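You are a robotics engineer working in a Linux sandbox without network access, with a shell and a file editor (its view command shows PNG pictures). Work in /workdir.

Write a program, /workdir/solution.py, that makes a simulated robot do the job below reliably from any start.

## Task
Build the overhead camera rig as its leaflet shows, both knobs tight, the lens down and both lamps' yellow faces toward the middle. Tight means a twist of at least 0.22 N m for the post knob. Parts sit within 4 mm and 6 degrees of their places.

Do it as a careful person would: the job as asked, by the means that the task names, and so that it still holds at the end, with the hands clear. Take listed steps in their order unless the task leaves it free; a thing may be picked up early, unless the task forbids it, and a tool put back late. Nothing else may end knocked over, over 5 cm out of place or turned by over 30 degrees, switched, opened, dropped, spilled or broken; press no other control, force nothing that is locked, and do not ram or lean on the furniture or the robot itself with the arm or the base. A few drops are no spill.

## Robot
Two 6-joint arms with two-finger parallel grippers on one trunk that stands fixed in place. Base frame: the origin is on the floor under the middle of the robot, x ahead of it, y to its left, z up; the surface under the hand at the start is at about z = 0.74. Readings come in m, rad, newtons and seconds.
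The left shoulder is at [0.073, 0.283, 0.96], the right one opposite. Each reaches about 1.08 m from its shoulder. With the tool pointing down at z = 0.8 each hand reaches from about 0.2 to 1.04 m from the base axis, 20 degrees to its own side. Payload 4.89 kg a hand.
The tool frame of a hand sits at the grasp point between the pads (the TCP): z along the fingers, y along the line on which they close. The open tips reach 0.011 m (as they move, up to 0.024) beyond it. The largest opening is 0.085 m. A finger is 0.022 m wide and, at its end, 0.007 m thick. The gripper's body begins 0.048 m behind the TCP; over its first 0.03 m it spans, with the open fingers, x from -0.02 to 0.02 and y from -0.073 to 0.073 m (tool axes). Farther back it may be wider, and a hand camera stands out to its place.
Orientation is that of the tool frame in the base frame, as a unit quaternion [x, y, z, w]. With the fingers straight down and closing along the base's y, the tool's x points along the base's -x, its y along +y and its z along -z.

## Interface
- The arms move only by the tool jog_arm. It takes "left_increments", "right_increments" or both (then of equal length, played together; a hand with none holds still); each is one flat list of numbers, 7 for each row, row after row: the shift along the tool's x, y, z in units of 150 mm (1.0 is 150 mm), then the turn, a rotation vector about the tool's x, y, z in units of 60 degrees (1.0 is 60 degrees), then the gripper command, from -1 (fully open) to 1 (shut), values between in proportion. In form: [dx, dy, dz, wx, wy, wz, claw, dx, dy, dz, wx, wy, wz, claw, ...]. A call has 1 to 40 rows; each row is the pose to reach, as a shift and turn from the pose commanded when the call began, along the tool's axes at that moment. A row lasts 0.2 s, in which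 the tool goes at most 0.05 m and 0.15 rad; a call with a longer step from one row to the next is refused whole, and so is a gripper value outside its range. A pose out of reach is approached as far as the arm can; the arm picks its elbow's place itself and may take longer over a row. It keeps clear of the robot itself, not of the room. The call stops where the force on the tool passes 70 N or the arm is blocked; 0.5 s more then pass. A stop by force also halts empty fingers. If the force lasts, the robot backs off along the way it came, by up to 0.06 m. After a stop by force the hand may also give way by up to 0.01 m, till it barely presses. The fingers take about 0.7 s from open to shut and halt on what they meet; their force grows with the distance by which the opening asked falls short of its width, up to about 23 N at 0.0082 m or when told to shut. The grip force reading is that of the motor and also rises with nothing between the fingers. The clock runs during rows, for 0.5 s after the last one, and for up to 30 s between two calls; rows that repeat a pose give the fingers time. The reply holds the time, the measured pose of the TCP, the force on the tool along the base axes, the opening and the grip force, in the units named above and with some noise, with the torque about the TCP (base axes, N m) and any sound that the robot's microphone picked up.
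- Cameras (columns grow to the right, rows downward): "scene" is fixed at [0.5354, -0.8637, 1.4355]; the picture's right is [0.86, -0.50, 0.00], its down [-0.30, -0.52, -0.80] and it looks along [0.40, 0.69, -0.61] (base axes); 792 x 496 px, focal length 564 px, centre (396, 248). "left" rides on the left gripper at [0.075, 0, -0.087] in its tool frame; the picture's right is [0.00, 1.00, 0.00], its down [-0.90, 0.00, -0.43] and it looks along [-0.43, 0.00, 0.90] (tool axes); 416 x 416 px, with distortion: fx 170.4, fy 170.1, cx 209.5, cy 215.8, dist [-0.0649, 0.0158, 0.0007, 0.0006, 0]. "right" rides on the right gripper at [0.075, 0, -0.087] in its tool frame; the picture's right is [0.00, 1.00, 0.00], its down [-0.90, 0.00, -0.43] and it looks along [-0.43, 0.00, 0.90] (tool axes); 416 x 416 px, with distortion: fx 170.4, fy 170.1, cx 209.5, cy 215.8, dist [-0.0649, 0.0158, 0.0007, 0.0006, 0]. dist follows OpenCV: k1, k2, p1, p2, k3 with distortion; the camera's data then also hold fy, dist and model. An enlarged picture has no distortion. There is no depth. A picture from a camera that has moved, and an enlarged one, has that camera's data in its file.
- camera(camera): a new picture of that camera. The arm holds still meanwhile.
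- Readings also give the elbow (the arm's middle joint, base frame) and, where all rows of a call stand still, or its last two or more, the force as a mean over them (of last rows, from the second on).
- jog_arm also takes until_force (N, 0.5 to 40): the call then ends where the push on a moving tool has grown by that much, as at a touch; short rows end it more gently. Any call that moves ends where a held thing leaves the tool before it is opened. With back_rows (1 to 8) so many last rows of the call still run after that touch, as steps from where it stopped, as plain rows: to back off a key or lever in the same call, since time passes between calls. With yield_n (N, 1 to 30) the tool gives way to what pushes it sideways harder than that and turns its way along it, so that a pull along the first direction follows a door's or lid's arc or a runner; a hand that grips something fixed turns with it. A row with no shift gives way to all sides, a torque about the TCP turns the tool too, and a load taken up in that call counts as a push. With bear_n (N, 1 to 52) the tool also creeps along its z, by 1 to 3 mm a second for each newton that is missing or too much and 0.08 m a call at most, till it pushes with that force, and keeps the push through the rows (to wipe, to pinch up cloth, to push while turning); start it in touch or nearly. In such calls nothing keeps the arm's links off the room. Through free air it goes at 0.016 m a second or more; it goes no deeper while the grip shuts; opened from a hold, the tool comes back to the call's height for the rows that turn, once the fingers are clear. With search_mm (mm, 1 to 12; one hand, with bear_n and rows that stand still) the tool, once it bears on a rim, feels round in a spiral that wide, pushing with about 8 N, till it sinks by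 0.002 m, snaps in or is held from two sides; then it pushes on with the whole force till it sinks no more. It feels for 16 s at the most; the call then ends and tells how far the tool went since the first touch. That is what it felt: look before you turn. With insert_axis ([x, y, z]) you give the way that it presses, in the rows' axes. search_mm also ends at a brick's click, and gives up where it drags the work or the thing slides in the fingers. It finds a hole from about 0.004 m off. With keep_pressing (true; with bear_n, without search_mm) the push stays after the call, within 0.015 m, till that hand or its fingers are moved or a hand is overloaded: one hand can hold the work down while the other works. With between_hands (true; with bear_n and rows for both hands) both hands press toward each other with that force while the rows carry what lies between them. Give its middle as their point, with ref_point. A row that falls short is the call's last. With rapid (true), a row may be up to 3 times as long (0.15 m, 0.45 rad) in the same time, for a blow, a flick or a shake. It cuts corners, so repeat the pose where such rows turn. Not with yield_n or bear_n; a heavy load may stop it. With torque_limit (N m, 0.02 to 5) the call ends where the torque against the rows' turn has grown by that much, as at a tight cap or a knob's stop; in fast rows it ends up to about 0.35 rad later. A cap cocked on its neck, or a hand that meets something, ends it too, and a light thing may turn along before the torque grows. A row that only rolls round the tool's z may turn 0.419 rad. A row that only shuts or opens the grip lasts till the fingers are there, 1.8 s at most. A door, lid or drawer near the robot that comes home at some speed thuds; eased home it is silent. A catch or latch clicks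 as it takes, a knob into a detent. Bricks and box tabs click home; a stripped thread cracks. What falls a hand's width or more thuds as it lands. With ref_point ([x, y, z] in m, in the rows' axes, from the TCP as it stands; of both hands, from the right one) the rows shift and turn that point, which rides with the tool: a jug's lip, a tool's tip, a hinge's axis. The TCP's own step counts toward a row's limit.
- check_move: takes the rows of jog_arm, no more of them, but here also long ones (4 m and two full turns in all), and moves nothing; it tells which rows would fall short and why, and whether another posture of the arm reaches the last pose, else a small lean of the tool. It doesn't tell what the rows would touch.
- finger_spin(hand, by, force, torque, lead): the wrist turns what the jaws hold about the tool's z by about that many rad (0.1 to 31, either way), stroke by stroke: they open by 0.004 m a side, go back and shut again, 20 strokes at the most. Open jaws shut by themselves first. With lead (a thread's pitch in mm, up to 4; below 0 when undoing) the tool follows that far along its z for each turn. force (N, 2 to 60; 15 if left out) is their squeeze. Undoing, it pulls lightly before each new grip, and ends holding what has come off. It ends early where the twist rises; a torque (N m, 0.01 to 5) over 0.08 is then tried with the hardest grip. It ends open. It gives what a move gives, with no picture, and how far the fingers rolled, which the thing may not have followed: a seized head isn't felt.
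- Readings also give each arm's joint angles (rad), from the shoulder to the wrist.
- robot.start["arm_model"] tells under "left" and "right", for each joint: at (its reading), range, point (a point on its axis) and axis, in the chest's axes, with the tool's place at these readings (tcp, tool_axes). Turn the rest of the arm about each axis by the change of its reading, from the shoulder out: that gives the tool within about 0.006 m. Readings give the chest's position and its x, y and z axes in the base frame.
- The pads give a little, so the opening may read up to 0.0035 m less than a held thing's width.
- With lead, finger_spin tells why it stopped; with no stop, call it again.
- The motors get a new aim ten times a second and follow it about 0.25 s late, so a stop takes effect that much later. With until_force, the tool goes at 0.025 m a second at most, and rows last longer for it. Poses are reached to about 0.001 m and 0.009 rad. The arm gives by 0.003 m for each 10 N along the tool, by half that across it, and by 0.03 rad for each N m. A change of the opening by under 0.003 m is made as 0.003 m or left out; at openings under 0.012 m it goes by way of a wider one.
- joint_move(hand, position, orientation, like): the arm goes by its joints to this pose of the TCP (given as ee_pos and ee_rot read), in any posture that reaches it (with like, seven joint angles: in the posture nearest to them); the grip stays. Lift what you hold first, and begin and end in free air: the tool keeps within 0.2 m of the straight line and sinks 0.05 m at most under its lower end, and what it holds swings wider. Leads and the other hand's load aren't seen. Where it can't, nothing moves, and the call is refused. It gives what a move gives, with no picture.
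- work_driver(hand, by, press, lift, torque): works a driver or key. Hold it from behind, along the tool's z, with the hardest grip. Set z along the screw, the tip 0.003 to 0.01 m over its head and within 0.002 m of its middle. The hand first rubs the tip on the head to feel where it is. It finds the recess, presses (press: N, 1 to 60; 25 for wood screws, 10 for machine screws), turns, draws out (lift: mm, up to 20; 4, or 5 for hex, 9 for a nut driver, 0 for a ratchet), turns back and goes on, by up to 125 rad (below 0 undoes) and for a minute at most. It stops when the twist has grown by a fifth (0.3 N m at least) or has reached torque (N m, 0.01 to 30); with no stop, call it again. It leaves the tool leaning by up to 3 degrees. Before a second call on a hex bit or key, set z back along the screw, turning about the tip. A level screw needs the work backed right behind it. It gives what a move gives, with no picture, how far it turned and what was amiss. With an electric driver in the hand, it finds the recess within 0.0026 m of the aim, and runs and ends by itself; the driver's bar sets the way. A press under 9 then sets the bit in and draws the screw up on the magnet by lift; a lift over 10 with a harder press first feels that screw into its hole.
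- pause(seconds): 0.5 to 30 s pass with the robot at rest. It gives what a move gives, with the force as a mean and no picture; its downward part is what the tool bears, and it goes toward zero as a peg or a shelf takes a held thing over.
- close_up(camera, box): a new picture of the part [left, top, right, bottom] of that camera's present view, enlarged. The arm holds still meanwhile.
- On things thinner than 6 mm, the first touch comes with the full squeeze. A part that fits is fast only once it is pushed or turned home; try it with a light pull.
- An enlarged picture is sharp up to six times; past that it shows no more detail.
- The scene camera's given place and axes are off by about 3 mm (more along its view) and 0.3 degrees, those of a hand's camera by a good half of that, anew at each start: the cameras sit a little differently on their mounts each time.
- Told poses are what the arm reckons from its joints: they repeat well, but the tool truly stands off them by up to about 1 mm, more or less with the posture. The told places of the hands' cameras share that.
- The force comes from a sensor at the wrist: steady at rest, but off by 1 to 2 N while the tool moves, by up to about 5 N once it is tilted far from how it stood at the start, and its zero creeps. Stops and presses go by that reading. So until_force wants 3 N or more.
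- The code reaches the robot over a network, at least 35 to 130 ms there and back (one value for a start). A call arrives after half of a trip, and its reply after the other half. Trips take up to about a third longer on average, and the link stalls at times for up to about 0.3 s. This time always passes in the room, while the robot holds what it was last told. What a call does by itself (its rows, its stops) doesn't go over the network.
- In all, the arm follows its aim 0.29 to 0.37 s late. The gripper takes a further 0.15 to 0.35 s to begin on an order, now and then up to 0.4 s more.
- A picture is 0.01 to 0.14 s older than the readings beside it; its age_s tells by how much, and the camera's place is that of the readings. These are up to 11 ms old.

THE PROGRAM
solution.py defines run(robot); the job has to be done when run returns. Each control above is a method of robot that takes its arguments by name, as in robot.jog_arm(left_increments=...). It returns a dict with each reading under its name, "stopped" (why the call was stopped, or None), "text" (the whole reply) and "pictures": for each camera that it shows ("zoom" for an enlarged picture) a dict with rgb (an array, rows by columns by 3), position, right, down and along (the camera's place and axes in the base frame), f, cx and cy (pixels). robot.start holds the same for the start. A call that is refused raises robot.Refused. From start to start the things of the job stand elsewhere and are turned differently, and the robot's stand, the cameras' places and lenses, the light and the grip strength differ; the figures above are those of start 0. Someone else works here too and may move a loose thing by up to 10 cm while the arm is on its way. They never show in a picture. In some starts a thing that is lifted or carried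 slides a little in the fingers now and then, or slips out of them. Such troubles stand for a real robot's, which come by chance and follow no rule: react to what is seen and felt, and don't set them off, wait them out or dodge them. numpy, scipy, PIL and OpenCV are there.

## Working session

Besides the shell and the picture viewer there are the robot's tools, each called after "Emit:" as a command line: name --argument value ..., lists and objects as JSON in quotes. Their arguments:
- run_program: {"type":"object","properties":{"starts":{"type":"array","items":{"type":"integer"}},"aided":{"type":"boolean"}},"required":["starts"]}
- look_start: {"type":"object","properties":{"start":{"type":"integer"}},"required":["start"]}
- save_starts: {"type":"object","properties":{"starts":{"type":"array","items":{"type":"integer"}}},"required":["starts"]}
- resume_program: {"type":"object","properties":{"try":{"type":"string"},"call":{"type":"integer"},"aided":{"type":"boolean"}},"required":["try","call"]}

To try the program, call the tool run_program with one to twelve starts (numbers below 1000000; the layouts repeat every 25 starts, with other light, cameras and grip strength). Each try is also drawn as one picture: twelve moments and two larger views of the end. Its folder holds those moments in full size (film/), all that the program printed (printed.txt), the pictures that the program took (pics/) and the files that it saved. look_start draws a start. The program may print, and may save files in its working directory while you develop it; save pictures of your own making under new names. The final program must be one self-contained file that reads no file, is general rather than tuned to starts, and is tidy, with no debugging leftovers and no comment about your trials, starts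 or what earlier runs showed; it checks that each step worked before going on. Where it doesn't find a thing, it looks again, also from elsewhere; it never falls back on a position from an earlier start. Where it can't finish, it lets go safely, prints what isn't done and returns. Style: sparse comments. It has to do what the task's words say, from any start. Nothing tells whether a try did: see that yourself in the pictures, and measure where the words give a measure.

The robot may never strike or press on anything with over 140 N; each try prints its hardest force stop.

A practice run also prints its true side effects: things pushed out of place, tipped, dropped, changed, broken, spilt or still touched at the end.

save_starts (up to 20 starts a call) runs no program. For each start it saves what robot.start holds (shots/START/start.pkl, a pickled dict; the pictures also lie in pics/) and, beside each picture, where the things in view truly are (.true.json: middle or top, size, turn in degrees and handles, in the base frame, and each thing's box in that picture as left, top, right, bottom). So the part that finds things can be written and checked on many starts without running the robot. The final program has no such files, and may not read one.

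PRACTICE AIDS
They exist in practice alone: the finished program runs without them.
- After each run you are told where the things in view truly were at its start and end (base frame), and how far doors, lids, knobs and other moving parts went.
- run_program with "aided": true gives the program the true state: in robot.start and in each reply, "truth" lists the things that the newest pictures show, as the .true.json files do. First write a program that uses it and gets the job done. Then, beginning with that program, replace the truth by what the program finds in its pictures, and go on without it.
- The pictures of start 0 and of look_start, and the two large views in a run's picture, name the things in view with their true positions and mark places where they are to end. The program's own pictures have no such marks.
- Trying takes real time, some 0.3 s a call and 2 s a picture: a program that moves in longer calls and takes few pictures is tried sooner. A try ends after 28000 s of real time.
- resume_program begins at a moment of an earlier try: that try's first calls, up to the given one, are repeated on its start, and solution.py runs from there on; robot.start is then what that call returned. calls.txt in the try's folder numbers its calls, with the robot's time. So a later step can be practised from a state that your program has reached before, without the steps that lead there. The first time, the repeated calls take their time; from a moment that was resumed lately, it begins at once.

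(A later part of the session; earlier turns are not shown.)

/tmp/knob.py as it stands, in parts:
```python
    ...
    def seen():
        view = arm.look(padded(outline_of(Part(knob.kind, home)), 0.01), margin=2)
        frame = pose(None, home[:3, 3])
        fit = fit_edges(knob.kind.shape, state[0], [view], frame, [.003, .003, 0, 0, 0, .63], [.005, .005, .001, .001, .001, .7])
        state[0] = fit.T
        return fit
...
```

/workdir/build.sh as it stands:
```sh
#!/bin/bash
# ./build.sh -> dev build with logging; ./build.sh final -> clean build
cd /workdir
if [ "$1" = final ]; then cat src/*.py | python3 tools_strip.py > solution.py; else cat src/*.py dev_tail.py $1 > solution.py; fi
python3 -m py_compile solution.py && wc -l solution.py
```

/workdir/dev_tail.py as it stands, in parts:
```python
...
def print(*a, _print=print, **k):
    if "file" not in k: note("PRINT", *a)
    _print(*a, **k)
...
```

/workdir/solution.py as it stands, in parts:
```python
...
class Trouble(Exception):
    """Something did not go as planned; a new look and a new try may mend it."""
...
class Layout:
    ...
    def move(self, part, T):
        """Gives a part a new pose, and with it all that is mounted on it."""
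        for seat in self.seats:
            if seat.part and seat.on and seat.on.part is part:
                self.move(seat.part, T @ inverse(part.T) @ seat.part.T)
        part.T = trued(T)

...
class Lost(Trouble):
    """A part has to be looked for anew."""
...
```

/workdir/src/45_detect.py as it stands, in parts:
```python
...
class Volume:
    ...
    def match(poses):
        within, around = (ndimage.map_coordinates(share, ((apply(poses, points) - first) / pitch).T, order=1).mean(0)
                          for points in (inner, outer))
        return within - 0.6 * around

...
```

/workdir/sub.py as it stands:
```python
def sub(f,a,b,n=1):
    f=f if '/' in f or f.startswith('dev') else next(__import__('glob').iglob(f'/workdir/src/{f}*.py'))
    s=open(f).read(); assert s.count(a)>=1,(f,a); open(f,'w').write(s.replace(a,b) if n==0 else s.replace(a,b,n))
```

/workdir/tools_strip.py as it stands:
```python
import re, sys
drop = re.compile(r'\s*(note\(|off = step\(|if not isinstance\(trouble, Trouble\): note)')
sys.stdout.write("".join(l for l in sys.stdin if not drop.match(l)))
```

Emit:
run_program --starts '[1069,1026,1084,1078,1039,1051,1034,1046,1071,110]'

```text
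start 1069: the program ran to its end; ended at 1573 s after 695 calls; force stops 0; side effects: none; picture: runs/042_start1069/film.png
truly, at the start (base frame, m): rig base middle [0.854, -0.075, 0.76], turned -87.0 degrees; prop dish middle [1.104, -0.243, 0.756], turned 66.0 degrees; cross bar middle [0.72, -0.083, 0.754], turned -87.0 degrees; square post middle [0.822, 0.34, 0.75], turned -99.0 degrees; camera cradle middle [0.787, -0.35, 0.75], turned -90.0 degrees; pocket camera middle [0.668, -0.344, 0.766], turned 15.0 degrees; diffuser hood middle [0.818, 0.412, 0.756], turned 167.0 degrees; microphone middle [0.8, -0.48, 0.773], turned -46.0 degrees; video lamp middle [0.641, 0.002, 0.781], turned 112.0 degrees; microphone windscreen middle [0.959, -0.422, 0.761], turned -42.0 degrees; diffuser hood middle [0.735, 0.141, 0.756], turned 95.0 degrees; square post middle [0.8, 0.238, 0.75], turned -76.0 degrees; video lamp middle [0.664, 0.19, 0.781], turned -128.0 degrees; post knob middle [0.737, -0.478, 0.75], turned -139.0 degrees; post knob middle [0.953, -0.299, 0.75], turned -150.0 degrees; chili relish pot middle [0.677, 0.51, 0.758], turned -90.0 degrees
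truly, at the end (base frame, m): rig base middle [0.821, -0.08, 0.76], turned -85.0 degrees; prop dish middle [0.842, -0.078, 0.768], turned 57.0 degrees; cross bar middle [0.841, -0.079, 0.936], turned -84.0 degrees; square post middle [0.855, -0.228, 0.848], turned -177.0 degrees; camera cradle middle [0.841, -0.079, 0.942], turned 95.0 degrees; pocket camera middle [0.841, -0.079, 0.944], turned -85.0 degrees; diffuser hood middle [0.776, 0.021, 0.82], turned -174.0 degrees; microphone middle [0.85, -0.178, 0.965], turned -24.0 degrees; video lamp middle [0.776, 0.021, 0.793], turned 6.0 degrees; microphone windscreen middle [0.851, -0.178, 0.993], turned -22.0 degrees; diffuser hood middle [0.796, -0.187, 0.82], turned 5.0 degrees; square post middle [0.826, 0.071, 0.848], turned -87.0 degrees; video lamp middle [0.796, -0.188, 0.793], turned -175.0 degrees; post knob middle [0.855, -0.228, 0.942], turned 172.0 degrees; post knob middle [0.826, 0.071, 0.942], turned -116.0 degrees; artichoke fritter middle [0.677, 0.61, 0.758], turned -114.0 degrees
The rig is built.

start 1026: the program ran to its end; ended at 1476 s after 655 calls; force stops 0; side effects: none; picture: runs/042_start1026/film.png
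truly, at the start (base frame, m): rig base middle [0.862, -0.082, 0.76], turned -88.0 degrees; prop dish middle [1.064, -0.208, 0.756], turned 28.0 degrees; cross bar middle [0.677, -0.067, 0.754], turned -81.0 degrees; square post middle [0.74, 0.336, 0.75], turned -89.0 degrees; camera cradle middle [0.864, -0.378, 0.75], turned 40.0 degrees; pocket camera middle [0.68, -0.329, 0.766], turned 123.0 degrees; diffuser hood middle [0.673, 0.408, 0.756], turned 70.0 degrees; microphone middle [0.739, -0.51, 0.773], turned -148.0 degrees; video lamp middle [0.672, 0.239, 0.781], turned -118.0 degrees; microphone windscreen middle [0.712, -0.426, 0.761], turned 52.0 degrees; diffuser hood middle [0.871, 0.146, 0.756], turned -144.0 degrees; square post middle [0.831, 0.246, 0.75], turned -91.0 degrees; video lamp middle [0.927, 0.388, 0.781], turned -121.0 degrees; post knob middle [1.075, -0.318, 0.75], turned 174.0 degrees; post knob middle [1.085, -0.4, 0.75], turned -178.0 degrees; chili relish pot middle [0.677, 0.51, 0.758], turned -90.0 degrees
truly, at the end (base frame, m): rig base middle [0.821, -0.09, 0.76], turned -84.0 degrees; prop dish middle [0.842, -0.087, 0.768], turned 3.0 degrees; cross bar middle [0.842, -0.087, 0.936], turned -84.0 degrees; square post middle [0.826, 0.062, 0.848], turned -86.0 degrees; camera cradle middle [0.842, -0.086, 0.942], turned 96.0 degrees; pocket camera middle [0.842, -0.086, 0.944], turned -84.0 degrees; diffuser hood middle [0.776, 0.01, 0.82], turned 6.0 degrees; microphone middle [0.853, -0.187, 0.965], turned -127.0 degrees; video lamp middle [0.797, -0.198, 0.793], turned -175.0 degrees; microphone windscreen middle [0.853, -0.186, 0.993], turned 177.0 degrees; diffuser hood middle [0.797, -0.198, 0.82], turned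 -174.0 degrees; square post middle [0.856, -0.237, 0.848], turned 3.0 degrees; video lamp middle [0.776, 0.011, 0.793], turned 6.0 degrees; post knob middle [0.826, 0.062, 0.942], turned 171.0 degrees; post knob middle [0.856, -0.237, 0.942], turned 176.0 degrees; artichoke fritter middle [0.677, 0.61, 0.758], turned -114.0 degrees
The rig is built.

start 1084: the program ran to its end; ended at 1497 s after 665 calls; force stops 0; side effects: none; picture: runs/042_start1084/film.png
truly, at the start (base frame, m): rig base middle [0.857, -0.075, 0.76], turned -90.0 degrees; prop dish middle [0.931, -0.322, 0.756], turned -9.0 degrees; cross bar middle [0.733, -0.066, 0.754], turned -86.0 degrees; square post middle [0.791, 0.316, 0.75], turned -88.0 degrees; camera cradle middle [0.825, -0.371, 0.75], turned -96.0 degrees; pocket camera middle [0.685, -0.387, 0.766], turned 149.0 degrees; diffuser hood middle [0.76, 0.405, 0.756], turned 25.0 degrees; microphone middle [0.68, -0.479, 0.773], turned -105.0 degrees; video lamp middle [0.64, -0.054, 0.781], turned -121.0 degrees; microphone windscreen middle [1.042, -0.348, 0.761], turned -142.0 degrees; diffuser hood middle [0.649, 0.032, 0.756], turned 163.0 degrees; square post middle [0.741, 0.2, 0.75], turned -58.0 degrees; video lamp middle [0.907, 0.173, 0.781], turned -82.0 degrees; post knob middle [1.024, -0.457, 0.75], turned 24.0 degrees; post knob middle [0.993, -0.21, 0.75], turned 24.0 degrees; chili relish pot middle [0.677, 0.51, 0.758], turned -90.0 degrees
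truly, at the end (base frame, m): rig base middle [0.82, -0.051, 0.76], turned -90.0 degrees; prop dish middle [0.841, -0.051, 0.768], turned 21.0 degrees; cross bar middle [0.841, -0.05, 0.936], turned -90.0 degrees; square post middle [0.841, -0.201, 0.848], turned -92.0 degrees; camera cradle middle [0.841, -0.049, 0.942], turned 90.0 degrees; pocket camera middle [0.841, -0.049, 0.944], turned -89.0 degrees; diffuser hood middle [0.784, 0.054, 0.82], turned 0.0 degrees; microphone middle [0.841, -0.15, 0.965], turned -76.0 degrees; video lamp middle [0.786, -0.156, 0.793], turned -179.0 degrees; microphone windscreen middle [0.841, -0.15, 0.993], turned -127.0 degrees; diffuser hood middle [0.786, -0.157, 0.82], turned -180.0 degrees; square post middle [0.839, 0.099, 0.848], turned -92.0 degrees; video lamp middle [0.785, 0.054, 0.793], turned 0.0 degrees; post knob middle [0.841, -0.201, 0.942], turned 103.0 degrees; post knob middle [0.839, 0.099, 0.942], turned 24.0 degrees; artichoke fritter middle [0.677, 0.61, 0.758], turned -114.0 degrees
The rig is built.

start 1078: the program ran to its end; ended at 1459 s after 652 calls; force stops 0; side effects: none; picture: runs/042_start1078/film.png
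truly, at the start (base frame, m): rig base middle [0.888, -0.088, 0.76], turned -88.0 degrees; prop dish middle [0.95, -0.479, 0.756], turned -5.0 degrees; cross bar middle [0.69, -0.113, 0.754], turned -87.0 degrees; square post middle [0.75, 0.34, 0.75], turned -73.0 degrees; camera cradle middle [0.771, -0.352, 0.75], turned -88.0 degrees; pocket camera middle [0.706, -0.482, 0.766], turned -163.0 degrees; diffuser hood middle [0.93, 0.176, 0.756], turned 6.0 degrees; microphone middle [0.675, -0.337, 0.773], turned 77.0 degrees; video lamp middle [0.701, 0.128, 0.781], turned 58.0 degrees; microphone windscreen middle [0.903, -0.313, 0.761], turned 55.0 degrees; diffuser hood middle [0.706, 0.432, 0.756], turned 68.0 degrees; square post middle [0.815, 0.263, 0.75], turned -90.0 degrees; video lamp middle [0.814, 0.189, 0.781], turned 11.0 degrees; post knob middle [1.066, -0.363, 0.75], turned 25.0 degrees; post knob middle [1.012, -0.281, 0.75], turned 12.0 degrees; chili relish pot middle [0.677, 0.51, 0.758], turned -90.0 degrees
truly, at the end (base frame, m): rig base middle [0.803, -0.055, 0.76], turned -88.0 degrees; prop dish middle [0.823, -0.054, 0.768], turned 13.0 degrees; cross bar middle [0.824, -0.053, 0.936], turned -88.0 degrees; square post middle [0.828, -0.204, 0.848], turned -90.0 degrees; camera cradle middle [0.824, -0.054, 0.942], turned 92.0 degrees; pocket camera middle [0.825, -0.054, 0.944], turned -88.0 degrees; diffuser hood middle [0.772, -0.161, 0.82], turned 2.0 degrees; microphone middle [0.826, -0.153, 0.965], turned 93.0 degrees; video lamp middle [0.772, -0.161, 0.793], turned -178.0 degrees; microphone windscreen middle [0.826, -0.154, 0.993], turned 71.0 degrees; diffuser hood middle [0.765, 0.049, 0.82], turned 2.0 degrees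; square post middle [0.819, 0.096, 0.848], turned -91.0 degrees; video lamp middle [0.765, 0.049, 0.793], turned 2.0 degrees; post knob middle [0.819, 0.096, 0.942], turned -46.0 degrees; post knob middle [0.828, -0.204, 0.942], turned 29.0 degrees; artichoke fritter middle [0.677, 0.61, 0.758], turned -114.0 degrees
Trouble: the base is not where it was
The rig is built.

start 1039: the program ran to its end; ended at 1735 s after 805 calls; force stops 0; side effects: none; picture: runs/042_start1039/film.png
truly, at the start (base frame, m): rig base middle [0.957, -0.114, 0.76], turned 177.0 degrees; prop dish middle [0.891, -0.3, 0.756], turned -110.0 degrees; cross bar middle [0.707, -0.025, 0.754], turned -90.0 degrees; square post middle [0.835, 0.386, 0.75], turned -75.0 degrees; camera cradle middle [0.782, -0.327, 0.75], turned -82.0 degrees; pocket camera middle [0.682, -0.268, 0.766], turned -89.0 degrees; diffuser hood middle [0.82, 0.172, 0.756], turned -101.0 degrees; microphone middle [0.616, -0.29, 0.773], turned 168.0 degrees; video lamp middle [0.934, 0.205, 0.781], turned 169.0 degrees; microphone windscreen middle [0.665, -0.455, 0.761], turned 28.0 degrees; diffuser hood middle [0.8, 0.044, 0.756], turned 169.0 degrees; square post middle [0.775, 0.296, 0.75], turned -100.0 degrees; video lamp middle [0.747, 0.223, 0.781], turned -94.0 degrees; post knob middle [0.885, -0.411, 0.75], turned -175.0 degrees; post knob middle [0.679, -0.364, 0.75], turned 103.0 degrees; chili relish pot middle [0.677, 0.56, 0.758], turned -90.0 degrees
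truly, at the end (base frame, m): rig base middle [0.829, -0.049, 0.76], turned 96.0 degrees; prop dish middle [0.81, -0.051, 0.768], turned -89.0 degrees; cross bar middle [0.81, -0.05, 0.936], turned 96.0 degrees; square post middle [0.793, 0.098, 0.848], turned -86.0 degrees; camera cradle middle [0.81, -0.051, 0.942], turned -84.0 degrees; pocket camera middle [0.81, -0.051, 0.944], turned 96.0 degrees; diffuser hood middle [0.875, -0.15, 0.82], turned -174.0 degrees; microphone middle [0.799, 0.049, 0.965], turned -171.0 degrees; video lamp middle [0.875, -0.149, 0.793], turned -174.0 degrees; microphone windscreen middle [0.798, 0.048, 0.993], turned 66.0 degrees; diffuser hood middle [0.852, 0.059, 0.82], turned -174.0 degrees; square post middle [0.826, -0.2, 0.848], turned -86.0 degrees; video lamp middle [0.852, 0.059, 0.793], turned 6.0 degrees; post knob middle [0.793, 0.098, 0.942], turned -146.0 degrees; post knob middle [0.826, -0.2, 0.942], turned 138.0 degrees; chili relish pot middle [0.677, 0.56, 0.758], turned -90.0 degrees
Trouble: the base is not where it was
The rig is built.

start 1051: the program ran to its end; ended at 1857 s after 879 calls; force stops 0; side effects: none; picture: runs/042_start1051/film.png
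truly, at the start (base frame, m): rig base middle [0.862, -0.082, 0.76], turned -88.0 degrees; prop dish middle [1.064, -0.208, 0.756], turned 28.0 degrees; cross bar middle [0.677, -0.067, 0.754], turned -81.0 degrees; square post middle [0.74, 0.336, 0.75], turned -89.0 degrees; camera cradle middle [0.864, -0.378, 0.75], turned 40.0 degrees; pocket camera middle [0.68, -0.329, 0.766], turned 123.0 degrees; diffuser hood middle [0.673, 0.408, 0.756], turned 70.0 degrees; microphone middle [0.739, -0.51, 0.773], turned -148.0 degrees; video lamp middle [0.672, 0.239, 0.781], turned -118.0 degrees; microphone windscreen middle [0.712, -0.426, 0.761], turned 52.0 degrees; diffuser hood middle [0.871, 0.146, 0.756], turned -144.0 degrees; square post middle [0.831, 0.246, 0.75], turned -91.0 degrees; video lamp middle [0.927, 0.388, 0.781], turned -121.0 degrees; post knob middle [1.075, -0.318, 0.75], turned 174.0 degrees; post knob middle [1.085, -0.4, 0.75], turned -178.0 degrees; chili relish pot middle [0.677, 0.51, 0.758], turned -90.0 degrees
truly, at the end (base frame, m): rig base middle [0.822, -0.089, 0.76], turned -84.0 degrees; prop dish middle [0.843, -0.087, 0.768], turned 4.0 degrees; cross bar middle [0.842, -0.087, 0.936], turned -84.0 degrees; square post middle [0.857, -0.236, 0.848], turned -176.0 degrees; camera cradle middle [0.841, -0.087, 0.942], turned 96.0 degrees; pocket camera middle [0.841, -0.087, 0.944], turned -84.0 degrees; diffuser hood middle [0.775, 0.011, 0.82], turned 7.0 degrees; microphone middle [0.852, -0.186, 0.965], turned -128.0 degrees; video lamp middle [0.798, -0.198, 0.793], turned -174.0 degrees; microphone windscreen middle [0.852, -0.186, 0.993], turned 70.0 degrees; diffuser hood middle [0.799, -0.198, 0.82], turned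 -174.0 degrees; square post middle [0.825, 0.062, 0.848], turned -86.0 degrees; video lamp middle [0.776, 0.011, 0.793], turned 7.0 degrees; post knob middle [0.857, -0.236, 0.942], turned 170.0 degrees; post knob middle [0.825, 0.062, 0.942], turned 170.0 degrees; artichoke fritter middle [0.677, 0.61, 0.758], turned -114.0 degrees
Trouble: the knob has left the fingers
Trouble: the cradle has left the fingers
The rig is built.

start 1034: the program ran to its end; ended at 1564 s after 720 calls; force stops 0; side effects: none; picture: runs/042_start1034/film.png
truly, at the start (base frame, m): rig base middle [0.857, -0.075, 0.76], turned -90.0 degrees; prop dish middle [0.931, -0.322, 0.756], turned -9.0 degrees; cross bar middle [0.733, -0.066, 0.754], turned -86.0 degrees; square post middle [0.791, 0.316, 0.75], turned -88.0 degrees; camera cradle middle [0.825, -0.371, 0.75], turned -96.0 degrees; pocket camera middle [0.685, -0.387, 0.766], turned 149.0 degrees; diffuser hood middle [0.76, 0.405, 0.756], turned 25.0 degrees; microphone middle [0.68, -0.479, 0.773], turned -105.0 degrees; video lamp middle [0.64, -0.054, 0.781], turned -121.0 degrees; microphone windscreen middle [1.042, -0.348, 0.761], turned -142.0 degrees; diffuser hood middle [0.649, 0.032, 0.756], turned 163.0 degrees; square post middle [0.741, 0.2, 0.75], turned -58.0 degrees; video lamp middle [0.907, 0.173, 0.781], turned -82.0 degrees; post knob middle [1.024, -0.457, 0.75], turned 24.0 degrees; post knob middle [0.993, -0.21, 0.75], turned 24.0 degrees; chili relish pot middle [0.677, 0.51, 0.758], turned -90.0 degrees
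truly, at the end (base frame, m): rig base middle [0.82, -0.051, 0.76], turned -90.0 degrees; prop dish middle [0.84, -0.05, 0.768], turned 22.0 degrees; cross bar middle [0.84, -0.051, 0.936], turned -89.0 degrees; square post middle [0.841, -0.201, 0.848], turned -92.0 degrees; camera cradle middle [0.84, -0.051, 0.942], turned 91.0 degrees; pocket camera middle [0.84, -0.051, 0.944], turned -90.0 degrees; diffuser hood middle [0.784, 0.053, 0.82], turned 1.0 degrees; microphone middle [0.841, -0.151, 0.965], turned -75.0 degrees; video lamp middle [0.786, -0.156, 0.793], turned -180.0 degrees; microphone windscreen middle [0.84, -0.151, 0.993], turned -126.0 degrees; diffuser hood middle [0.786, -0.157, 0.82], turned -180.0 degrees; square post middle [0.839, 0.099, 0.848], turned -92.0 degrees; video lamp middle [0.785, 0.053, 0.793], turned 1.0 degrees; post knob middle [0.841, -0.201, 0.942], turned 99.0 degrees; post knob middle [0.839, 0.099, 0.942], turned 20.0 degrees; artichoke fritter middle [0.677, 0.61, 0.758], turned -114.0 degrees
Trouble: the post is not where it was
The rig is built.

start 1046: the program ran to its end; ended at 1522 s after 678 calls; force stops 0; side effects: none; picture: runs/042_start1046/film.png
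truly, at the start (base frame, m): rig base middle [0.859, -0.046, 0.76], turned -93.0 degrees; prop dish middle [1.049, -0.143, 0.756], turned -35.0 degrees; cross bar middle [0.716, -0.083, 0.754], turned -92.0 degrees; square post middle [0.758, 0.326, 0.75], turned -93.0 degrees; camera cradle middle [0.83, -0.33, 0.75], turned -72.0 degrees; pocket camera middle [0.685, -0.311, 0.766], turned -11.0 degrees; diffuser hood middle [0.874, 0.384, 0.756], turned 176.0 degrees; microphone middle [1.065, -0.398, 0.773], turned 132.0 degrees; video lamp middle [0.685, 0.131, 0.781], turned -53.0 degrees; microphone windscreen middle [0.919, -0.491, 0.761], turned -26.0 degrees; diffuser hood middle [0.799, 0.192, 0.756], turned 11.0 degrees; square post middle [0.812, 0.272, 0.75], turned -88.0 degrees; video lamp middle [0.704, 0.224, 0.781], turned -9.0 degrees; post knob middle [0.951, -0.314, 0.75], turned -148.0 degrees; post knob middle [0.67, -0.492, 0.75], turned -63.0 degrees; chili relish pot middle [0.677, 0.51, 0.758], turned -90.0 degrees
truly, at the end (base frame, m): rig base middle [0.825, -0.049, 0.76], turned -90.0 degrees; prop dish middle [0.846, -0.048, 0.768], turned -4.0 degrees; cross bar middle [0.845, -0.048, 0.936], turned -90.0 degrees; square post middle [0.844, -0.199, 0.848], turned -93.0 degrees; camera cradle middle [0.845, -0.048, 0.942], turned 90.0 degrees; pocket camera middle [0.845, -0.047, 0.944], turned -90.0 degrees; diffuser hood middle [0.791, 0.056, 0.82], turned 180.0 degrees; microphone middle [0.845, -0.148, 0.965], turned 148.0 degrees; video lamp middle [0.79, -0.153, 0.793], turned 180.0 degrees; microphone windscreen middle [0.844, -0.148, 0.993], turned 7.0 degrees; diffuser hood middle [0.789, -0.154, 0.82], turned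 0.0 degrees; square post middle [0.846, 0.101, 0.848], turned -93.0 degrees; video lamp middle [0.791, 0.057, 0.793], turned 0.0 degrees; post knob middle [0.846, 0.101, 0.942], turned 163.0 degrees; post knob middle [0.844, -0.199, 0.942], turned -52.0 degrees; artichoke fritter middle [0.677, 0.61, 0.758], turned -114.0 degrees
Trouble: the bar is not where it was
The rig is built.

start 1071: the program ran to its end; ended at 1468 s after 651 calls; force stops 0; side effects: none; picture: runs/042_start1071/film.png
truly, at the start (base frame, m): rig base middle [0.859, -0.046, 0.76], turned -93.0 degrees; prop dish middle [1.049, -0.143, 0.756], turned -35.0 degrees; cross bar middle [0.716, -0.083, 0.754], turned -92.0 degrees; square post middle [0.758, 0.326, 0.75], turned -93.0 degrees; camera cradle middle [0.83, -0.33, 0.75], turned -72.0 degrees; pocket camera middle [0.685, -0.311, 0.766], turned -11.0 degrees; diffuser hood middle [0.874, 0.384, 0.756], turned 176.0 degrees; microphone middle [1.065, -0.398, 0.773], turned 132.0 degrees; video lamp middle [0.685, 0.131, 0.781], turned -53.0 degrees; microphone windscreen middle [0.919, -0.491, 0.761], turned -26.0 degrees; diffuser hood middle [0.799, 0.192, 0.756], turned 11.0 degrees; square post middle [0.812, 0.272, 0.75], turned -88.0 degrees; video lamp middle [0.704, 0.224, 0.781], turned -9.0 degrees; post knob middle [0.951, -0.314, 0.75], turned -148.0 degrees; post knob middle [0.67, -0.492, 0.75], turned -63.0 degrees; chili relish pot middle [0.677, 0.51, 0.758], turned -90.0 degrees
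truly, at the end (base frame, m): rig base middle [0.823, -0.05, 0.76], turned -90.0 degrees; prop dish middle [0.843, -0.049, 0.768], turned -4.0 degrees; cross bar middle [0.843, -0.049, 0.936], turned -90.0 degrees; square post middle [0.843, -0.2, 0.848], turned -92.0 degrees; camera cradle middle [0.844, -0.049, 0.942], turned 90.0 degrees; pocket camera middle [0.844, -0.049, 0.944], turned -90.0 degrees; diffuser hood middle [0.788, 0.055, 0.82], turned 180.0 degrees; microphone middle [0.843, -0.149, 0.965], turned 147.0 degrees; video lamp middle [0.788, -0.155, 0.793], turned -180.0 degrees; microphone windscreen middle [0.844, -0.149, 0.993], turned -7.0 degrees; diffuser hood middle [0.788, -0.155, 0.82], turned 0.0 degrees; square post middle [0.843, 0.1, 0.848], turned -92.0 degrees; video lamp middle [0.787, 0.055, 0.793], turned 0.0 degrees; post knob middle [0.843, 0.1, 0.942], turned 171.0 degrees; post knob middle [0.843, -0.2, 0.942], turned -42.0 degrees; artichoke fritter middle [0.677, 0.61, 0.758], turned -114.0 degrees
The rig is built.

start 110: the program ran to its end; ended at 1688 s after 783 calls; force stops 0; side effects: none; picture: runs/042_start110/film.png
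truly, at the start (base frame, m): rig base middle [0.858, -0.068, 0.76], turned -91.0 degrees; prop dish middle [0.806, -0.315, 0.756], turned -171.0 degrees; cross bar middle [0.715, -0.043, 0.754], turned -90.0 degrees; square post middle [0.719, 0.36, 0.75], turned -100.0 degrees; camera cradle middle [1.032, -0.143, 0.75], turned -36.0 degrees; pocket camera middle [0.671, -0.341, 0.766], turned -49.0 degrees; diffuser hood middle [0.88, 0.299, 0.756], turned 86.0 degrees; microphone middle [1.014, -0.37, 0.773], turned -95.0 degrees; video lamp middle [0.922, 0.176, 0.781], turned -27.0 degrees; microphone windscreen middle [0.953, -0.496, 0.761], turned 130.0 degrees; diffuser hood middle [0.739, 0.187, 0.756], turned 160.0 degrees; square post middle [0.746, 0.28, 0.75], turned -83.0 degrees; video lamp middle [0.646, -0.104, 0.781], turned 82.0 degrees; post knob middle [0.924, -0.339, 0.75], turned 14.0 degrees; post knob middle [0.732, -0.463, 0.75], turned -113.0 degrees; chili relish pot middle [0.677, 0.51, 0.758], turned -90.0 degrees
truly, at the end (base frame, m): rig base middle [0.831, -0.043, 0.76], turned -90.0 degrees; prop dish middle [0.85, -0.043, 0.768], turned -145.0 degrees; cross bar middle [0.851, -0.043, 0.936], turned -90.0 degrees; square post middle [0.851, 0.107, 0.848], turned -92.0 degrees; camera cradle middle [0.851, -0.044, 0.942], turned -90.0 degrees; pocket camera middle [0.851, -0.044, 0.944], turned -90.0 degrees; diffuser hood middle [0.796, 0.063, 0.82], turned 0.0 degrees; microphone middle [0.852, -0.143, 0.965], turned -80.0 degrees; video lamp middle [0.797, 0.063, 0.793], turned 0.0 degrees; microphone windscreen middle [0.852, -0.143, 0.993], turned 163.0 degrees; diffuser hood middle [0.796, -0.148, 0.82], turned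 -180.0 degrees; square post middle [0.851, -0.192, 0.848], turned -92.0 degrees; video lamp middle [0.796, -0.148, 0.793], turned -180.0 degrees; post knob middle [0.851, 0.107, 0.942], turned 21.0 degrees; post knob middle [0.851, -0.192, 0.942], turned -119.0 degrees; artichoke fritter middle [0.677, 0.61, 0.758], turned -114.0 degrees
Trouble: the bar is not where it was
Trouble: the cradle has left the fingers
The rig is built.
```

```bash
cd /workdir && cp -r src versions/src_042
for s in 1078 1039 1034 1046 110; do echo "== $s"; grep -n -B3 -A6 "Trouble\|TROUBLE" runs/042_start$s/log.txt | sed 's/np.float64//g; s/array//g' | cut -c1-170 | head -12; done; head -5 runs/042_start1078/log.txt | cut -c1-150; cat dev_tail.py | head -50
```

```text
== 1078
1-[48] found 15
2-[55]   fixed base 0.55 1435 [ 0.3  0.2  0.3 -1.6 -0.9 -0.2] [0.1 0.1 0.1]
3-[57]   last 0.03 655
4:[57] PRINT Trouble: the base is not where it was
5-[102] rough [('base', (0.53), ([803.2, -55. , 758.5]), ([ 0., -0.,  1.]))]
6-[108] found [('base', (0.53), ([803.1, -54.7, 759. ]), ([ 0., -0.,  1.]))]
7-[108] FETCH knob 0.6631
8-[114]   loose knob [(0.37)] [ 1.7  0.1 -0.4  0.   0.   9.1]
9-[116]   last 0.46 154
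10-[121]   grip right 0.038 0.0384 [ 0.1  0.1  0.1 -0.1  2.9  1.9]
== 1039
24-[127]   fixed base 0.27 1039 [  9.1  -0.8   1.1  -3.9 -15.7   3.5] [0.3 0.1 0.3]
25-[129]   last 0.25 426
26-[139]   fixed base 0.16 1084 [ 8.4 -0.3  1.   1.1 -1.5  0. ] [0.2 0.1 0.2]
27:[139] PRINT Trouble: the base is not where it was
28-[188] rough [('base', (0.63), ([ 860.4, -113.9,  758.4]), ([-0.,  0.,  1.]))]
29-[194] found [('base', (0.52), ([ 860.7, -114.3,  759.5]), ([-0., -0.,  1.]))]
30-[201]   fixed base 0.51 1481 [-0.4  1.5 -0.2 -5.6 -4.7 -0.9] [0.1 0.1 0.1]
31-[203]   last 0.56 207
32-[209]   dragged None [([11.7, -0.4, -0.1])]
33-[213]   base 0.45 [ 845.2 -112.7  739.4] 174.9548
== 1034
101-[373] MOUNT post 0.99 1 lean [20, 70] t 645.2
102-[379]   fixed base 0.51 722 [ 0.7 -0.3 -0.8  1.5 -3.3 -4.8] [0.1 0.  0. ]
103-[383]   loose post [(0.01), (0.01)] [33.2 11.9  1.9  0.   0.  57.6]
104:[383] PRINT Trouble: the post is not where it was
105-[428] base seen 0.5 [ 0.1  1.  -1.2  0.  -0.  -5.3]
106-[428] dish seen 0.55 [-0.3  1.4 -1.7]
107-[428] at seat post 0.1 2403 0.07
108-[428] rough [('post', (0.5), ([826.8, 222.8, 748.3]), ([-1.,  0., -0.]))]
109-[437] at seat post 0.1 2287 0.04
110-[437] found [('post', (0.56), ([825.9, 222.4, 749.6]), ([-1.,  0., -0.]))]
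== 1046
8-[67]   load  [(0.73), (0.76), (0.76)] [ 0.  -0.   0.  -0.   0.2  0.2] 0.05
9-[68]   set down -0.0017 [-0.8 -0.3 -2.3]
10-[75]   loose bar [(0.01), (0.01)] [  9.6 -23.1  -0.9   0.   -0.   -0.4]
11:[75] PRINT Trouble: the bar is not where it was
12-[120] rough [('bar', (0.63), ([690.1, -86.4, 754.6]), ([-0., -0.,  1.]))]
13-[130] found [('bar', (0.62), ([690.5, -85.9, 753.5]), ([-0.,  0.,  1.]))]
14-[137]   fixed base 0.64 1372 [ 0.6 -0.1 -2.  -5.9 -2.2 -2.6] [0.1 0.1 0.1]
15-[139]   last 0.69 651
16-[149]   fixed base 0.69 1444 [ 0.4  0.6 -0.3  3.  -0.5  0.3] [0.1 0.1 0.1]
17-[151]   last 0.66 647
== 110
14-[80]   loose lamp [(0.74), (0.72)] [ 0.2 -0.5 -0.9  0.5  0.8 -5.2]
15-[80] BLOCKER bar 0.5896
16-[87]   loose bar [(0.08), (0.07)] [ -10.8  -25.3    0.7   -0.     0.  -110.6]
17:[87] PRINT Trouble: the bar is not where it was
18-[132] rough [('bar', (0.56), ([ 693.7, -111.9,  752.8]), ([ 0., -0.,  1.]))]
19-[142] found [('bar', (0.56), ([ 693.9, -111.4,  752.2]), ([ 0., -0.,  1.]))]
20-[149]   fixed base 0.62 1365 [ 0.1  0.1  1.7 -1.1 -1.4 -3.7] [0.1 0.1 0.1]
21-[151]   last 0.57 649
22-[161]   fixed base 0.64 1431 [-1.6 -1.   1.7  0.7  0.6 -2.8] [0.1 0.1 0.1]
23-[163]   last 0.64 647
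--
29-[189]   grip right 0.0048 0.005 [-1.9  0.4 -2.   4.7  1.1 -3.5]
[48] found 15
[55]   fixed base 0.55 1435 [ 0.3  0.2  0.3 -1.6 -0.9 -0.2] [0.1 0.1 0.1]
[57]   last 0.03 655
[57] PRINT Trouble: the base is not where it was
[102] rough [('base', np.float64(0.53), array([803.2, -55. , 758.5]), array([ 0., -0.,  1.]))]


# dev only
import pickle, resource, sys, time, traceback
np.set_printoptions(precision=1, suppress=True, linewidth=200)
LOG = []
CALLS = [0]
SHOTS = [0]
OUT = open("log.txt", "w")
def note(*a):
    print(f"[{CALLS[0]}]", *[round(float(x), 4) if isinstance(x, float) else x for x in a], file=OUT, flush=True)
def print(*a, _print=print, **k):
    if "file" not in k: note("PRINT", *a)
    _print(*a, **k)
def step(frame, A, B):
    return untwist(inverse(frame) @ A @ inverse(B) @ frame) * 1000
_call = Link.call
def _logged(self, control, **kw):
    r = _call(self, control, **kw)
    CALLS[0] += 1
    low = r["text"].lower()
    if any(w in low for w in ("sound", "click", "thud", "crack", "heard", "microphone")): note("TEXT", [l for l in r["text"].split("\n") if not l.startswith(("left", "right", "chest", "t:"))])
    if r["stopped"] and "until_force" not in kw: note("STOP", control, r["stopped"])
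    return r
Link.call = _logged
_picture = Arm.picture
def _pic(self, box):
    v = _picture(self, box); v.number = CALLS[0]; v.width = self.width * 1000; v.index = SHOTS[0]; SHOTS[0] += 1
    return v
Arm.picture = _pic
def _name(shape):
    return next((k.name for k in KINDS.values() if k.shape is shape), None)
VIEWS = {}
def _pack(v):
    if v.number not in VIEWS:
        VIEWS[v.number] = {k: x for k, x in v.__dict__.items() if k not in ("labels", "blinds", "rgb", "floor")}
    return v.number
_fit = fit_edges
def fit_edges(shape, T, views, frame, spans, sigmas, others=()):
    fit = _fit(shape, T, views, frame, spans, sigmas, others)
    if len(views) <= 2 and _name(shape) and views and views[0].number > CALLS[0] - 8 and sys._getframe(2).f_code.co_name not in ("detect", "survey", "review"):
        LOG.append(dict(call=views[-1].number, kind=_name(shape), prior=T, frame=frame, spans=spans, sigmas=sigmas, fit=fit.T, score=fit.score,
                        others=[(_name(s), U) for s, U in others], why=sys._getframe(1).f_code.co_name, views=[_pack(v) for v in views]))
    return fit
STATES = {}
SURVEYS = []
def _state(job):
    L = job.layout
    return dict(parts=[(p.kind.name, p.T, p.score, p.askew) for p in L.parts], table=dict(L.table.__dict__, cells=None, gaps=L.table.gaps.astype(np.float16)),
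                seats=[(s.kind.name, s.nominal(np.eye(4)), L.parts.index(s.part) if s.part in L.parts else None) for s in L.seats],
```

```bash
cd /workdir && sed -n 1,45p runs/042_start1039/log.txt | sed 's/np.float64//g; s/array//g' | cut -c1-170; python3 - <<'E'
import re,glob,collections,numpy as np
np.set_printoptions(precision=2,suppress=True,linewidth=200)
S=collections.defaultdict(list)
for f in glob.glob('/workdir/runs/042_*/log.txt'):
    for l in open(f):
        l=l.replace('np.float64','')
        m=re.match(r'\[\d+\]\s+(fixed|VERIFY) (\w+) ([\d.]+)',l)
        if m: S[m[1]+' '+m[2]].append(float(m[3]))
        m=re.match(r'\[\d+\]\s+loose (\w+) \[\(([\d.]+)',l)
        if m and float(m[2])>.1: S['loose '+m[1]].append(float(m[2]))
        m=re.match(r'\[\d+\]\s+(last|base) ([\d.]+)',l)
        if m: S[m[1]].append(float(m[2]))
        m=re.match(r'\[\d+\]\s+load \w* ?\[\(([\d.]+)\), \(([\d.]+)\), \(([\d.]+)',l)
        if m: S['load'].append(max(float(m[1]),float(m[3])))
print(' | '.join(f'{k} {np.sort(S[k])[:3]}' for k in sorted(S) if not k.startswith('VER')))
E
```

```text
[48] found 15
[48] BLOCKER bar 1.4168
[54]   loose bar [(0.62), (0.62)] [-2.1  0.8 -0.8  0.  -0.  -0.2]
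[56]   last 0.77 320
[60]   grip right 0.05 0.05 [ 0.3 -0.  -0.7 -0.1  1.6 -0.5]
[62]   load  [(0.65), (0.71), (0.71)] [-0.   0.1 -0.   0.1 -0.1 -1.1] 0.05
[64]   load  [(0.6), (0.69), (0.7)] [-0.   0.1 -0.   0.1 -0.2 -1.1] 0.05
[66]   load  [(0.62), (0.69), (0.69)] [ 0.   0.1 -0.   0.1 -0.1 -1.3] 0.05
[67]   set down -0.0007 [ 0.2  0.4 -3.1]
[74]   loose bar [(0.6), (0.6)] [-0.1  0.6 -1.2 -0.7 -0.3 -1.5]
[74] BLOCKER hood 0.6529
[81]   loose hood [(0.81)] [-1.6  0.6  0.7  0.   0.   0.2]
[83]   last 0.89 221
[87]   grip left 0.0337 0.0336 [-0.5  0.2  0.1 -1.1  1.3 -1.6]
[89]   load SUNK [(0.53), (0.75), (0.75)] [ 0.6  0.   0.5  0.9 14.8  0.5] 0.0337
[91]   load  [(0.72), (0.73), (0.73)] [ 0.  -0.  -0.   0.   0.1 -0. ] 0.0337
[93]   load  [(0.73), (0.75), (0.74)] [ 0.  -0.  -0.  -0.   0.1 -0. ] 0.0337
[94]   set down -0.0004 [-0.6  0.1  0.8]
[101]   loose hood [(0.73)] [-0.4 -0.3 -0.6 -0.   0.  -0. ]
[108]   fixed base 0.5 1476 [-0.3  1.4  0.8 -5.1 -5.5 -2.6] [0.1 0.1 0.1]
[110]   last 0.59 211
[116]   dragged None [([14.3, -1.4, -0.2])]
[120]   base 0.1 [ 839.7 -111.6  738.8] 175.2923
[127]   fixed base 0.27 1039 [  9.1  -0.8   1.1  -3.9 -15.7   3.5] [0.3 0.1 0.3]
[129]   last 0.25 426
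[139]   fixed base 0.16 1084 [ 8.4 -0.3  1.   1.1 -1.5  0. ] [0.2 0.1 0.2]
[139] PRINT Trouble: the base is not where it was
[188] rough [('base', (0.63), ([ 860.4, -113.9,  758.4]), ([-0.,  0.,  1.]))]
[194] found [('base', (0.52), ([ 860.7, -114.3,  759.5]), ([-0., -0.,  1.]))]
[201]   fixed base 0.51 1481 [-0.4  1.5 -0.2 -5.6 -4.7 -0.9] [0.1 0.1 0.1]
[203]   last 0.56 207
[209]   dragged None [([11.7, -0.4, -0.1])]
[213]   base 0.45 [ 845.2 -112.7  739.4] 174.9548
[220]   fixed base 0.63 1186 [-1.1  0.2  0.3  0.2 -3.7  4.2] [0.1 0.1 0.2]
[222]   last 0.7 393
[234]   fixed base 0.53 1109 [ 0.4  0.7 -0.  -0.8 -5.3 -1. ] [0.1 0.1 0.1]
[236]   last 0.53 425
[242]   dragged None [([-5.7, -3.7,  0.4]), ([ 4.7, -0.7,  1.2])]
[250]   base 0.38 [836.2 -72.4 739.8] 123.2109
[258]   fixed base 0.59 1484 [-1.4  2.  -0.1 -3.9 -3.4 -1.4] [0.1 0.1 0.1]
[260]   last 0.59 217
[272]   fixed base 0.52 1122 [-0.1 -0.  -0.3 -7.2 -1.6 -5. ] [0.1 0.1 0.1]
[274]   last 0.5 453
[279]   dragged None [([-4.1, -3.5,  0.7]), ([3.9, 0. , 1.7])]
[287]   base 0.33 [830.3 -51.3 739.6] 96.4697
base [0.1  0.33 0.38] | fixed bar [0.57 0.61 0.61] | fixed base [0.16 0.27 0.39] | fixed camera [0.73 0.75 0.77] | fixed cradle [0.56 0.57 0.59] | fixed dish [0.62 0.66 0.66] | fixed hood [0.53 0.59 0.61] | fixed knob [0.52 0.53 0.53] | fixed lamp [0.55 0.62 0.63] | fixed microphone [0.49 0.51 0.53] | fixed post [0.44 0.46 0.5 ] | fixed windscreen [0.47 0.63 0.66] | last [0.03 0.25 0.4 ] | load [0.43 0.43 0.44] | loose bar [0.5 0.6 0.6] | loose camera [0.59 0.83 0.83] | loose cradle [0.47 0.51 0.52] | loose dish [0.51 0.62 0.63] | loose hood [0.44 0.51 0.51] | loose knob [0.3  0.3  0.34] | loose lamp [0.43 0.53 0.55] | loose microphone [0.28 0.31 0.32] | loose post [0.44 0.44 0.47] | loose windscreen [0.35 0.41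 0.43]
```

```bash
cd /workdir && grep -h "^\[[0-9]*\]   base " runs/0[234]*/log.txt | awk '{print $3}' | sort -n | head -12 | tr '\n' ' '; echo; for s in 1051 110; do echo "== $s"; grep -B7 -A8 "has left the fingers" runs/042_start$s/log.txt | grep -v "at seat\|base seen\|dish seen\|rough" | sed 's/np.float64//g; s/array//g' | cut -c1-180; done; sed -n 144,200p src/30_parts.py
```

```text
0.01 0.05 0.1 0.33 0.37 0.38 0.38 0.39 0.4 0.42 0.43 0.44 
== 1051
[110]   loose knob [(0.39)] [ 0.4 -0.9 -0.1 -0.   0.   6.8]
[110] FETCH knob 1.3868
[116]   loose knob [(0.3)] [-0.4  0.4  0.2  0.  -0.   4.8]
[118]   last 0.4 172
[122]   grip right 0.0381 0.0384 [ 0.2 -0.1 -0.3  3.   1.3  0.3]
[124]   load SUNK [(0.39), (0.6), (0.6)] [ -0.    0.2   0.7   0.2   6.4 -20.2] 0.0381
[125] STOP jog_arm stopped in row 23 (right hand): the held thing left the tool; the commanded pose is now the measured one
[125] PRINT Trouble: the knob has left the fingers
[183] found [('knob', (0.46), ([772.3,  90. , 757.2]), ([-0.1,  0.4, -0.9]))]
[183] LEANER knob 2.0568
[190]   loose knob [(0.37)] [  2.7  -0.7   0.9 -16.2   4.5  -1.2]
[192]   last 0.5 180
[196]   grip right 0.0196 0.02 [-0.1 -0.2 -2.3  0.6 -1.1  2.5]
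[198]   load SUNK [(0.33), (0.47), (0.5)] [ 0.4 -0.  -0.4 -3.5 10.2 -2.8] 0.0196
[198] PASS knob
--
[674] MOUNT cradle 0.14 -1 lean [0, 0] t 1523.2
[680]   fixed bar 0.76 878 [-0.1  0.3 -0.1  4.1 -0.9  2.5] [0.1 0.1 0.2]
[684]   loose cradle [(0.47)] [ 0.1 -0.2  0.3  0.  -0.  -0.3]
[686]   last 0.68 368
[690]   grip right 0.0499 0.05 [-0.  -0.3 -0.7 -0.1  0.3  3.7]
[692]   load  [(0.5), (0.6), (0.6)] [-0.1 -0.   0.  -0.1 -0.4  0.2] 0.0499
[693] STOP jog_arm stopped in row 8 (right hand): the held thing left the tool; the commanded pose is now the measured one
[693] PRINT Trouble: the cradle has left the fingers
[750] found [('cradle', (0.56), ([ 929.7, -382.7,  749.9]), ([-0., -0.,  1.]))]
[750] MOUNT cradle 0.16 -1 lean [0, 0] t 1618.9
[756]   fixed bar 0.75 879 [ 0.1  0.2  0.   3.6 -2.5  2.4] [0.1 0.1 0.2]
== 110
[176]   base 0.54 [831.2 -42.7 739.2] -90.1729
[176] FETCH cradle 3.7633
[183]   loose cradle [(0.57)] [ 0.7 -1.1  1.  -0.   0.  -0.2]
[185]   last 0.69 446
[189]   grip right 0.0048 0.005 [-1.9  0.4 -2.   4.7  1.1 -3.5]
[191]   load SUNK [(0.31), (0.6), (0.67)] [ 0.7  0.   1.  10.4  8.2 16. ] 0.0048
[192] STOP jog_arm stopped in row 5 (right hand): the held thing left the tool; the commanded pose is now the measured one
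[192] PRINT Trouble: the cradle has left the fingers
[245] found [('cradle', (0.57), ([1020.7, -173.5,  747. ]), ([0., 0., 1.]))]
[245] FETCH knob 1.1199
[251]   loose knob [(0.52)] [ 0.6 -0.  -0.4  0.   0.   0.6]
[253]   last 0.63 142
[260]   grip right 0.0381 0.0384 [-0.1 -0.4  0.  -0.7 -3.3 -4.6]
[262]   load SLID [(0.31), (0.46), (0.52)] [ 1.3  0.1 -0.4 -1.  -6.  -9.9] 0.0381
[264]   load  [(0.51), (0.53), (0.53)] [ 0.  -0.   0.   0.1  0.2  5.6] 0.0381
KINDS = {kind.name: kind for kind in (
    Kind("base", 1, base_shape(), 1, ("grey", "dark"), []),
    Kind("dish", 1, dish_shape(), ROUND, ("pale",), [Pinch((38.6, 0, 23.6), RIM, 6.2, (8, 4))],
         depth=3, proud=2, gentle=True, feel=False, play=(0.03, 0.03), rests=(UPRIGHT, OVER)),
    Kind("lamp", 2, lamp_shape(), 1, ("dark", "grey", "yellow"),
         [Pinch((0, 0, 62), Y, 26, (16, 8)), Pinch((0, 0, 62), X, 50, (16, 8, 3), 0.1)]
         + [spare_pinch((0, 0, z), axis, width) for z in (30, 75) for axis, width in ((X, 50), (Y, 26))]
         + [spare_pinch((0, 0, 6), axis, 25.6) for axis in (X, Y)],
         depth=16, rests=(UPRIGHT, ON_SIDE, -ON_SIDE, ON_END, -ON_END, OVER),
         marks=(("yellow", patch(range(-15, 16, 5), [-13.5], [33, 36, 39])),)),
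    Kind("hood", 2, hood_shape(), 2, ("pale",),
         [Pinch((0, 0, 21), Y, 33.6, (10, 5)), Pinch((0, 0, 21), X, 57.6, (10, 5), 0.2)]
         + [spare_pinch((x, 0, 16), Y, 33.6) for x in (-20, 20)] + [spare_pinch((0, 0, 10), X, 57.6)],
         depth=30, feel=False, rests=(UPRIGHT, ON_SIDE, ON_END, OVER)),
    Kind("post", 2, post_shape(), 4, ("pale",),
         [Pinch((0, 0, z), Y, 20, (9.5, 8.4, 7.3, 6.2, 4, 1), abs(z - 100) / 100, safe=7.3) for z in (85, 105, 125, 145)]
         + [Pinch((0, 0, z), Y, 20, (5, -3), 1.5, (70, 90, 110, 250, 270, 290)) for z in (15, 40, 65, 90, 125, 160)],
         depth=28, rests=(ON_END,),
         marks=(("pale", patch([-10.2], [-5, 0, 5], [7, 15, 158, 166])),
                ("wood", np.vstack([patch([-8], [-9, 9], [178, 183, 188]), patch([0], [-4, 4], [-8, -12])])))),
    Kind("bar", 1, bar_shape(), 1, ("blue",),
         [Pinch((x, 0, 5), Y, 50, (4.6, 3.4, 2, 0.5, -1.2, -3.5), abs(x) / 50, safe=4) for x in (0, -25, 25)]
         + [spare_pinch((x, 0, 5), Y, 50, (4.6, 1)) for x in (-50, 50)],
         depth=22, rests=(UPRIGHT, OVER)),
    Kind("knob", 2, knob_shape(), 5, ("red",),
         [Pinch((0.3, 0, 17), X, 38.4, (9, 5)), Pinch((0, 0, 17), Y, 37.4, (9, 5, 3), 0.3),
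          Pinch((0, 0, 6), Y, 20, (4, 1), 0.3, tuple(range(130, 231, 10)))],
         depth=12, proud=7, play=(0.02, 0.3), rests=(UPRIGHT, -Y * 53.5 * DEG, OVER)),
    Kind("cradle", 1, cradle_shape(), 2, ("red",),
         [Pinch((x, 0, 4), Y, 50, (3.6, 2.4, 1, -0.6, -2.5, -4), abs(x) / 50, safe=2.4) for x in (0, -25, 25)]
         + [Pinch((50.5, 0, 15), X, 5, (4, 2, 0), 2.0)],
         depth=12, rests=(UPRIGHT, OVER)),
    Kind("camera", 1, camera_shape(), 1, ("dark", "grey", "blue"),
         [Pinch((x, 0, 38), Y, 56, (10, 6, 0), abs(x) / 40) for x in (0, -26, 26, -35, 35)]
         + [Pinch((-34, 0, 37.2), Z, 30.4, (4, 0), 0.5, tuple(range(-110, 111, 10))),
            Pinch((0, 0, 26.2), Z, 52.4, (6, 0), 1.2, tuple(range(-120, 121, 10)))],
         depth=26, rests=(UPRIGHT, Y * 38 * DEG, -Y * 38 * DEG, ON_END, -ON_END, OVER, ON_SIDE, -ON_SIDE),
         marks=(("blue", patch([-36, -30, -24], [-15, 0, 15], [52.3])), ("pale", patch([31, 36], [-12, -7], [52.3])))),
    Kind("microphone", 1, microphone_shape(), ROUND, ("dark", "grey", "pale"),
         [Pinch((0, 0, 45), Y, 18, (14, 7, 4, 1)), spare_pinch((0, 0, 59), Y, 18), spare_pinch((0, 0, 9), Y, 26)],
         depth=18, rests=(UPRIGHT, ON_END + Y * 0.066), marks=(("dark", circle(13.2, 8, n=12) * MM),),
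         zones=((("dark", "grey"), 0, 18), (("pale",), 58, 66))),
    Kind("windscreen", 1, windscreen_shape(), ROUND, ("yellow",), [Pinch((0, 0, 20), Y, 36, (10, 6)), spare_pinch((0, 0, 21.3), Z, 42.6, (10, 6))],
         depth=26, gentle=True, feel=False, squash=3.3, rests=(UPRIGHT, ON_END)),
)}


@dataclass(eq=False)
class Part:
    kind: Kind
    T: np.ndarray
    score: float = 0.0
    askew: bool = False

    @property
    def body(self):
        return self.kind.shape, self.T
```

```bash
cd /workdir && cat > /tmp/e.py <<'E'
from sub import sub
sub('80','''            layout.move(layout.base, seen.T)
        raise Trouble("the base does not come''','''            if seen.score < 0.22:
                raise Lost(layout.base)
            layout.move(layout.base, seen.T)
        raise Trouble("the base does not come''')
E
PYTHONPATH=. python3 /tmp/e.py; cat exp/drop.py; ./build.sh exp/drop.py
```

```text
# dev: lets go of some parts once, anywhere in the carry
DROPPED = set()
_bring = Job.bring
_chance = np.random.default_rng(time.time_ns() % 1000003)
DROP_KINDS = set(_chance.choice([k for k in KINDS if k != "base"], 3, replace=False))
def _br(self, arm, T, height, support=None):
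    part = arm.load
    if support is not None and part.kind.name not in DROPPED and part.kind.name in DROP_KINDS:
        DROPPED.add(part.kind.name)
        cost, U, opening = self.way_to_put(arm, T, height, support)
        tools = np.array([shifted(U, Z * (height + extra)) @ inverse(arm.held) for extra in (0.035, 0.02, 0.008, 0)])
        allowed = self.space(arm).allows(tools, 0.0)
        rows = Router(self.space(arm), arm.T, tools[allowed.argmax() if allowed.any() else -1]).rows()
        n = int(_chance.integers(len(rows) // 4, len(rows)))
        arm.play(rows[:n + 1] + [rows[n]] * 2)
        U = arm.T @ arm.held
        note("DROP", part.kind.name, n, len(rows), "low", round((outline_of(Part(part.kind, U))[:, 2].min() - TABLE) * 1000), U[:3, 3] * 1000)
        arm.claw = float(np.clip(1 - 2 * (arm.width + 0.012) / OPEN, -1, 1))
        arm.play([arm.T] * 6)
        arm.play([backed(arm.T, 0.02)] + [backed(arm.T, 0.04)] * 3)
        arm.grip()
        self.check_load(arm)
    return _bring(self, arm, T, height, support)
Job.bring = _br
2787 solution.py
```

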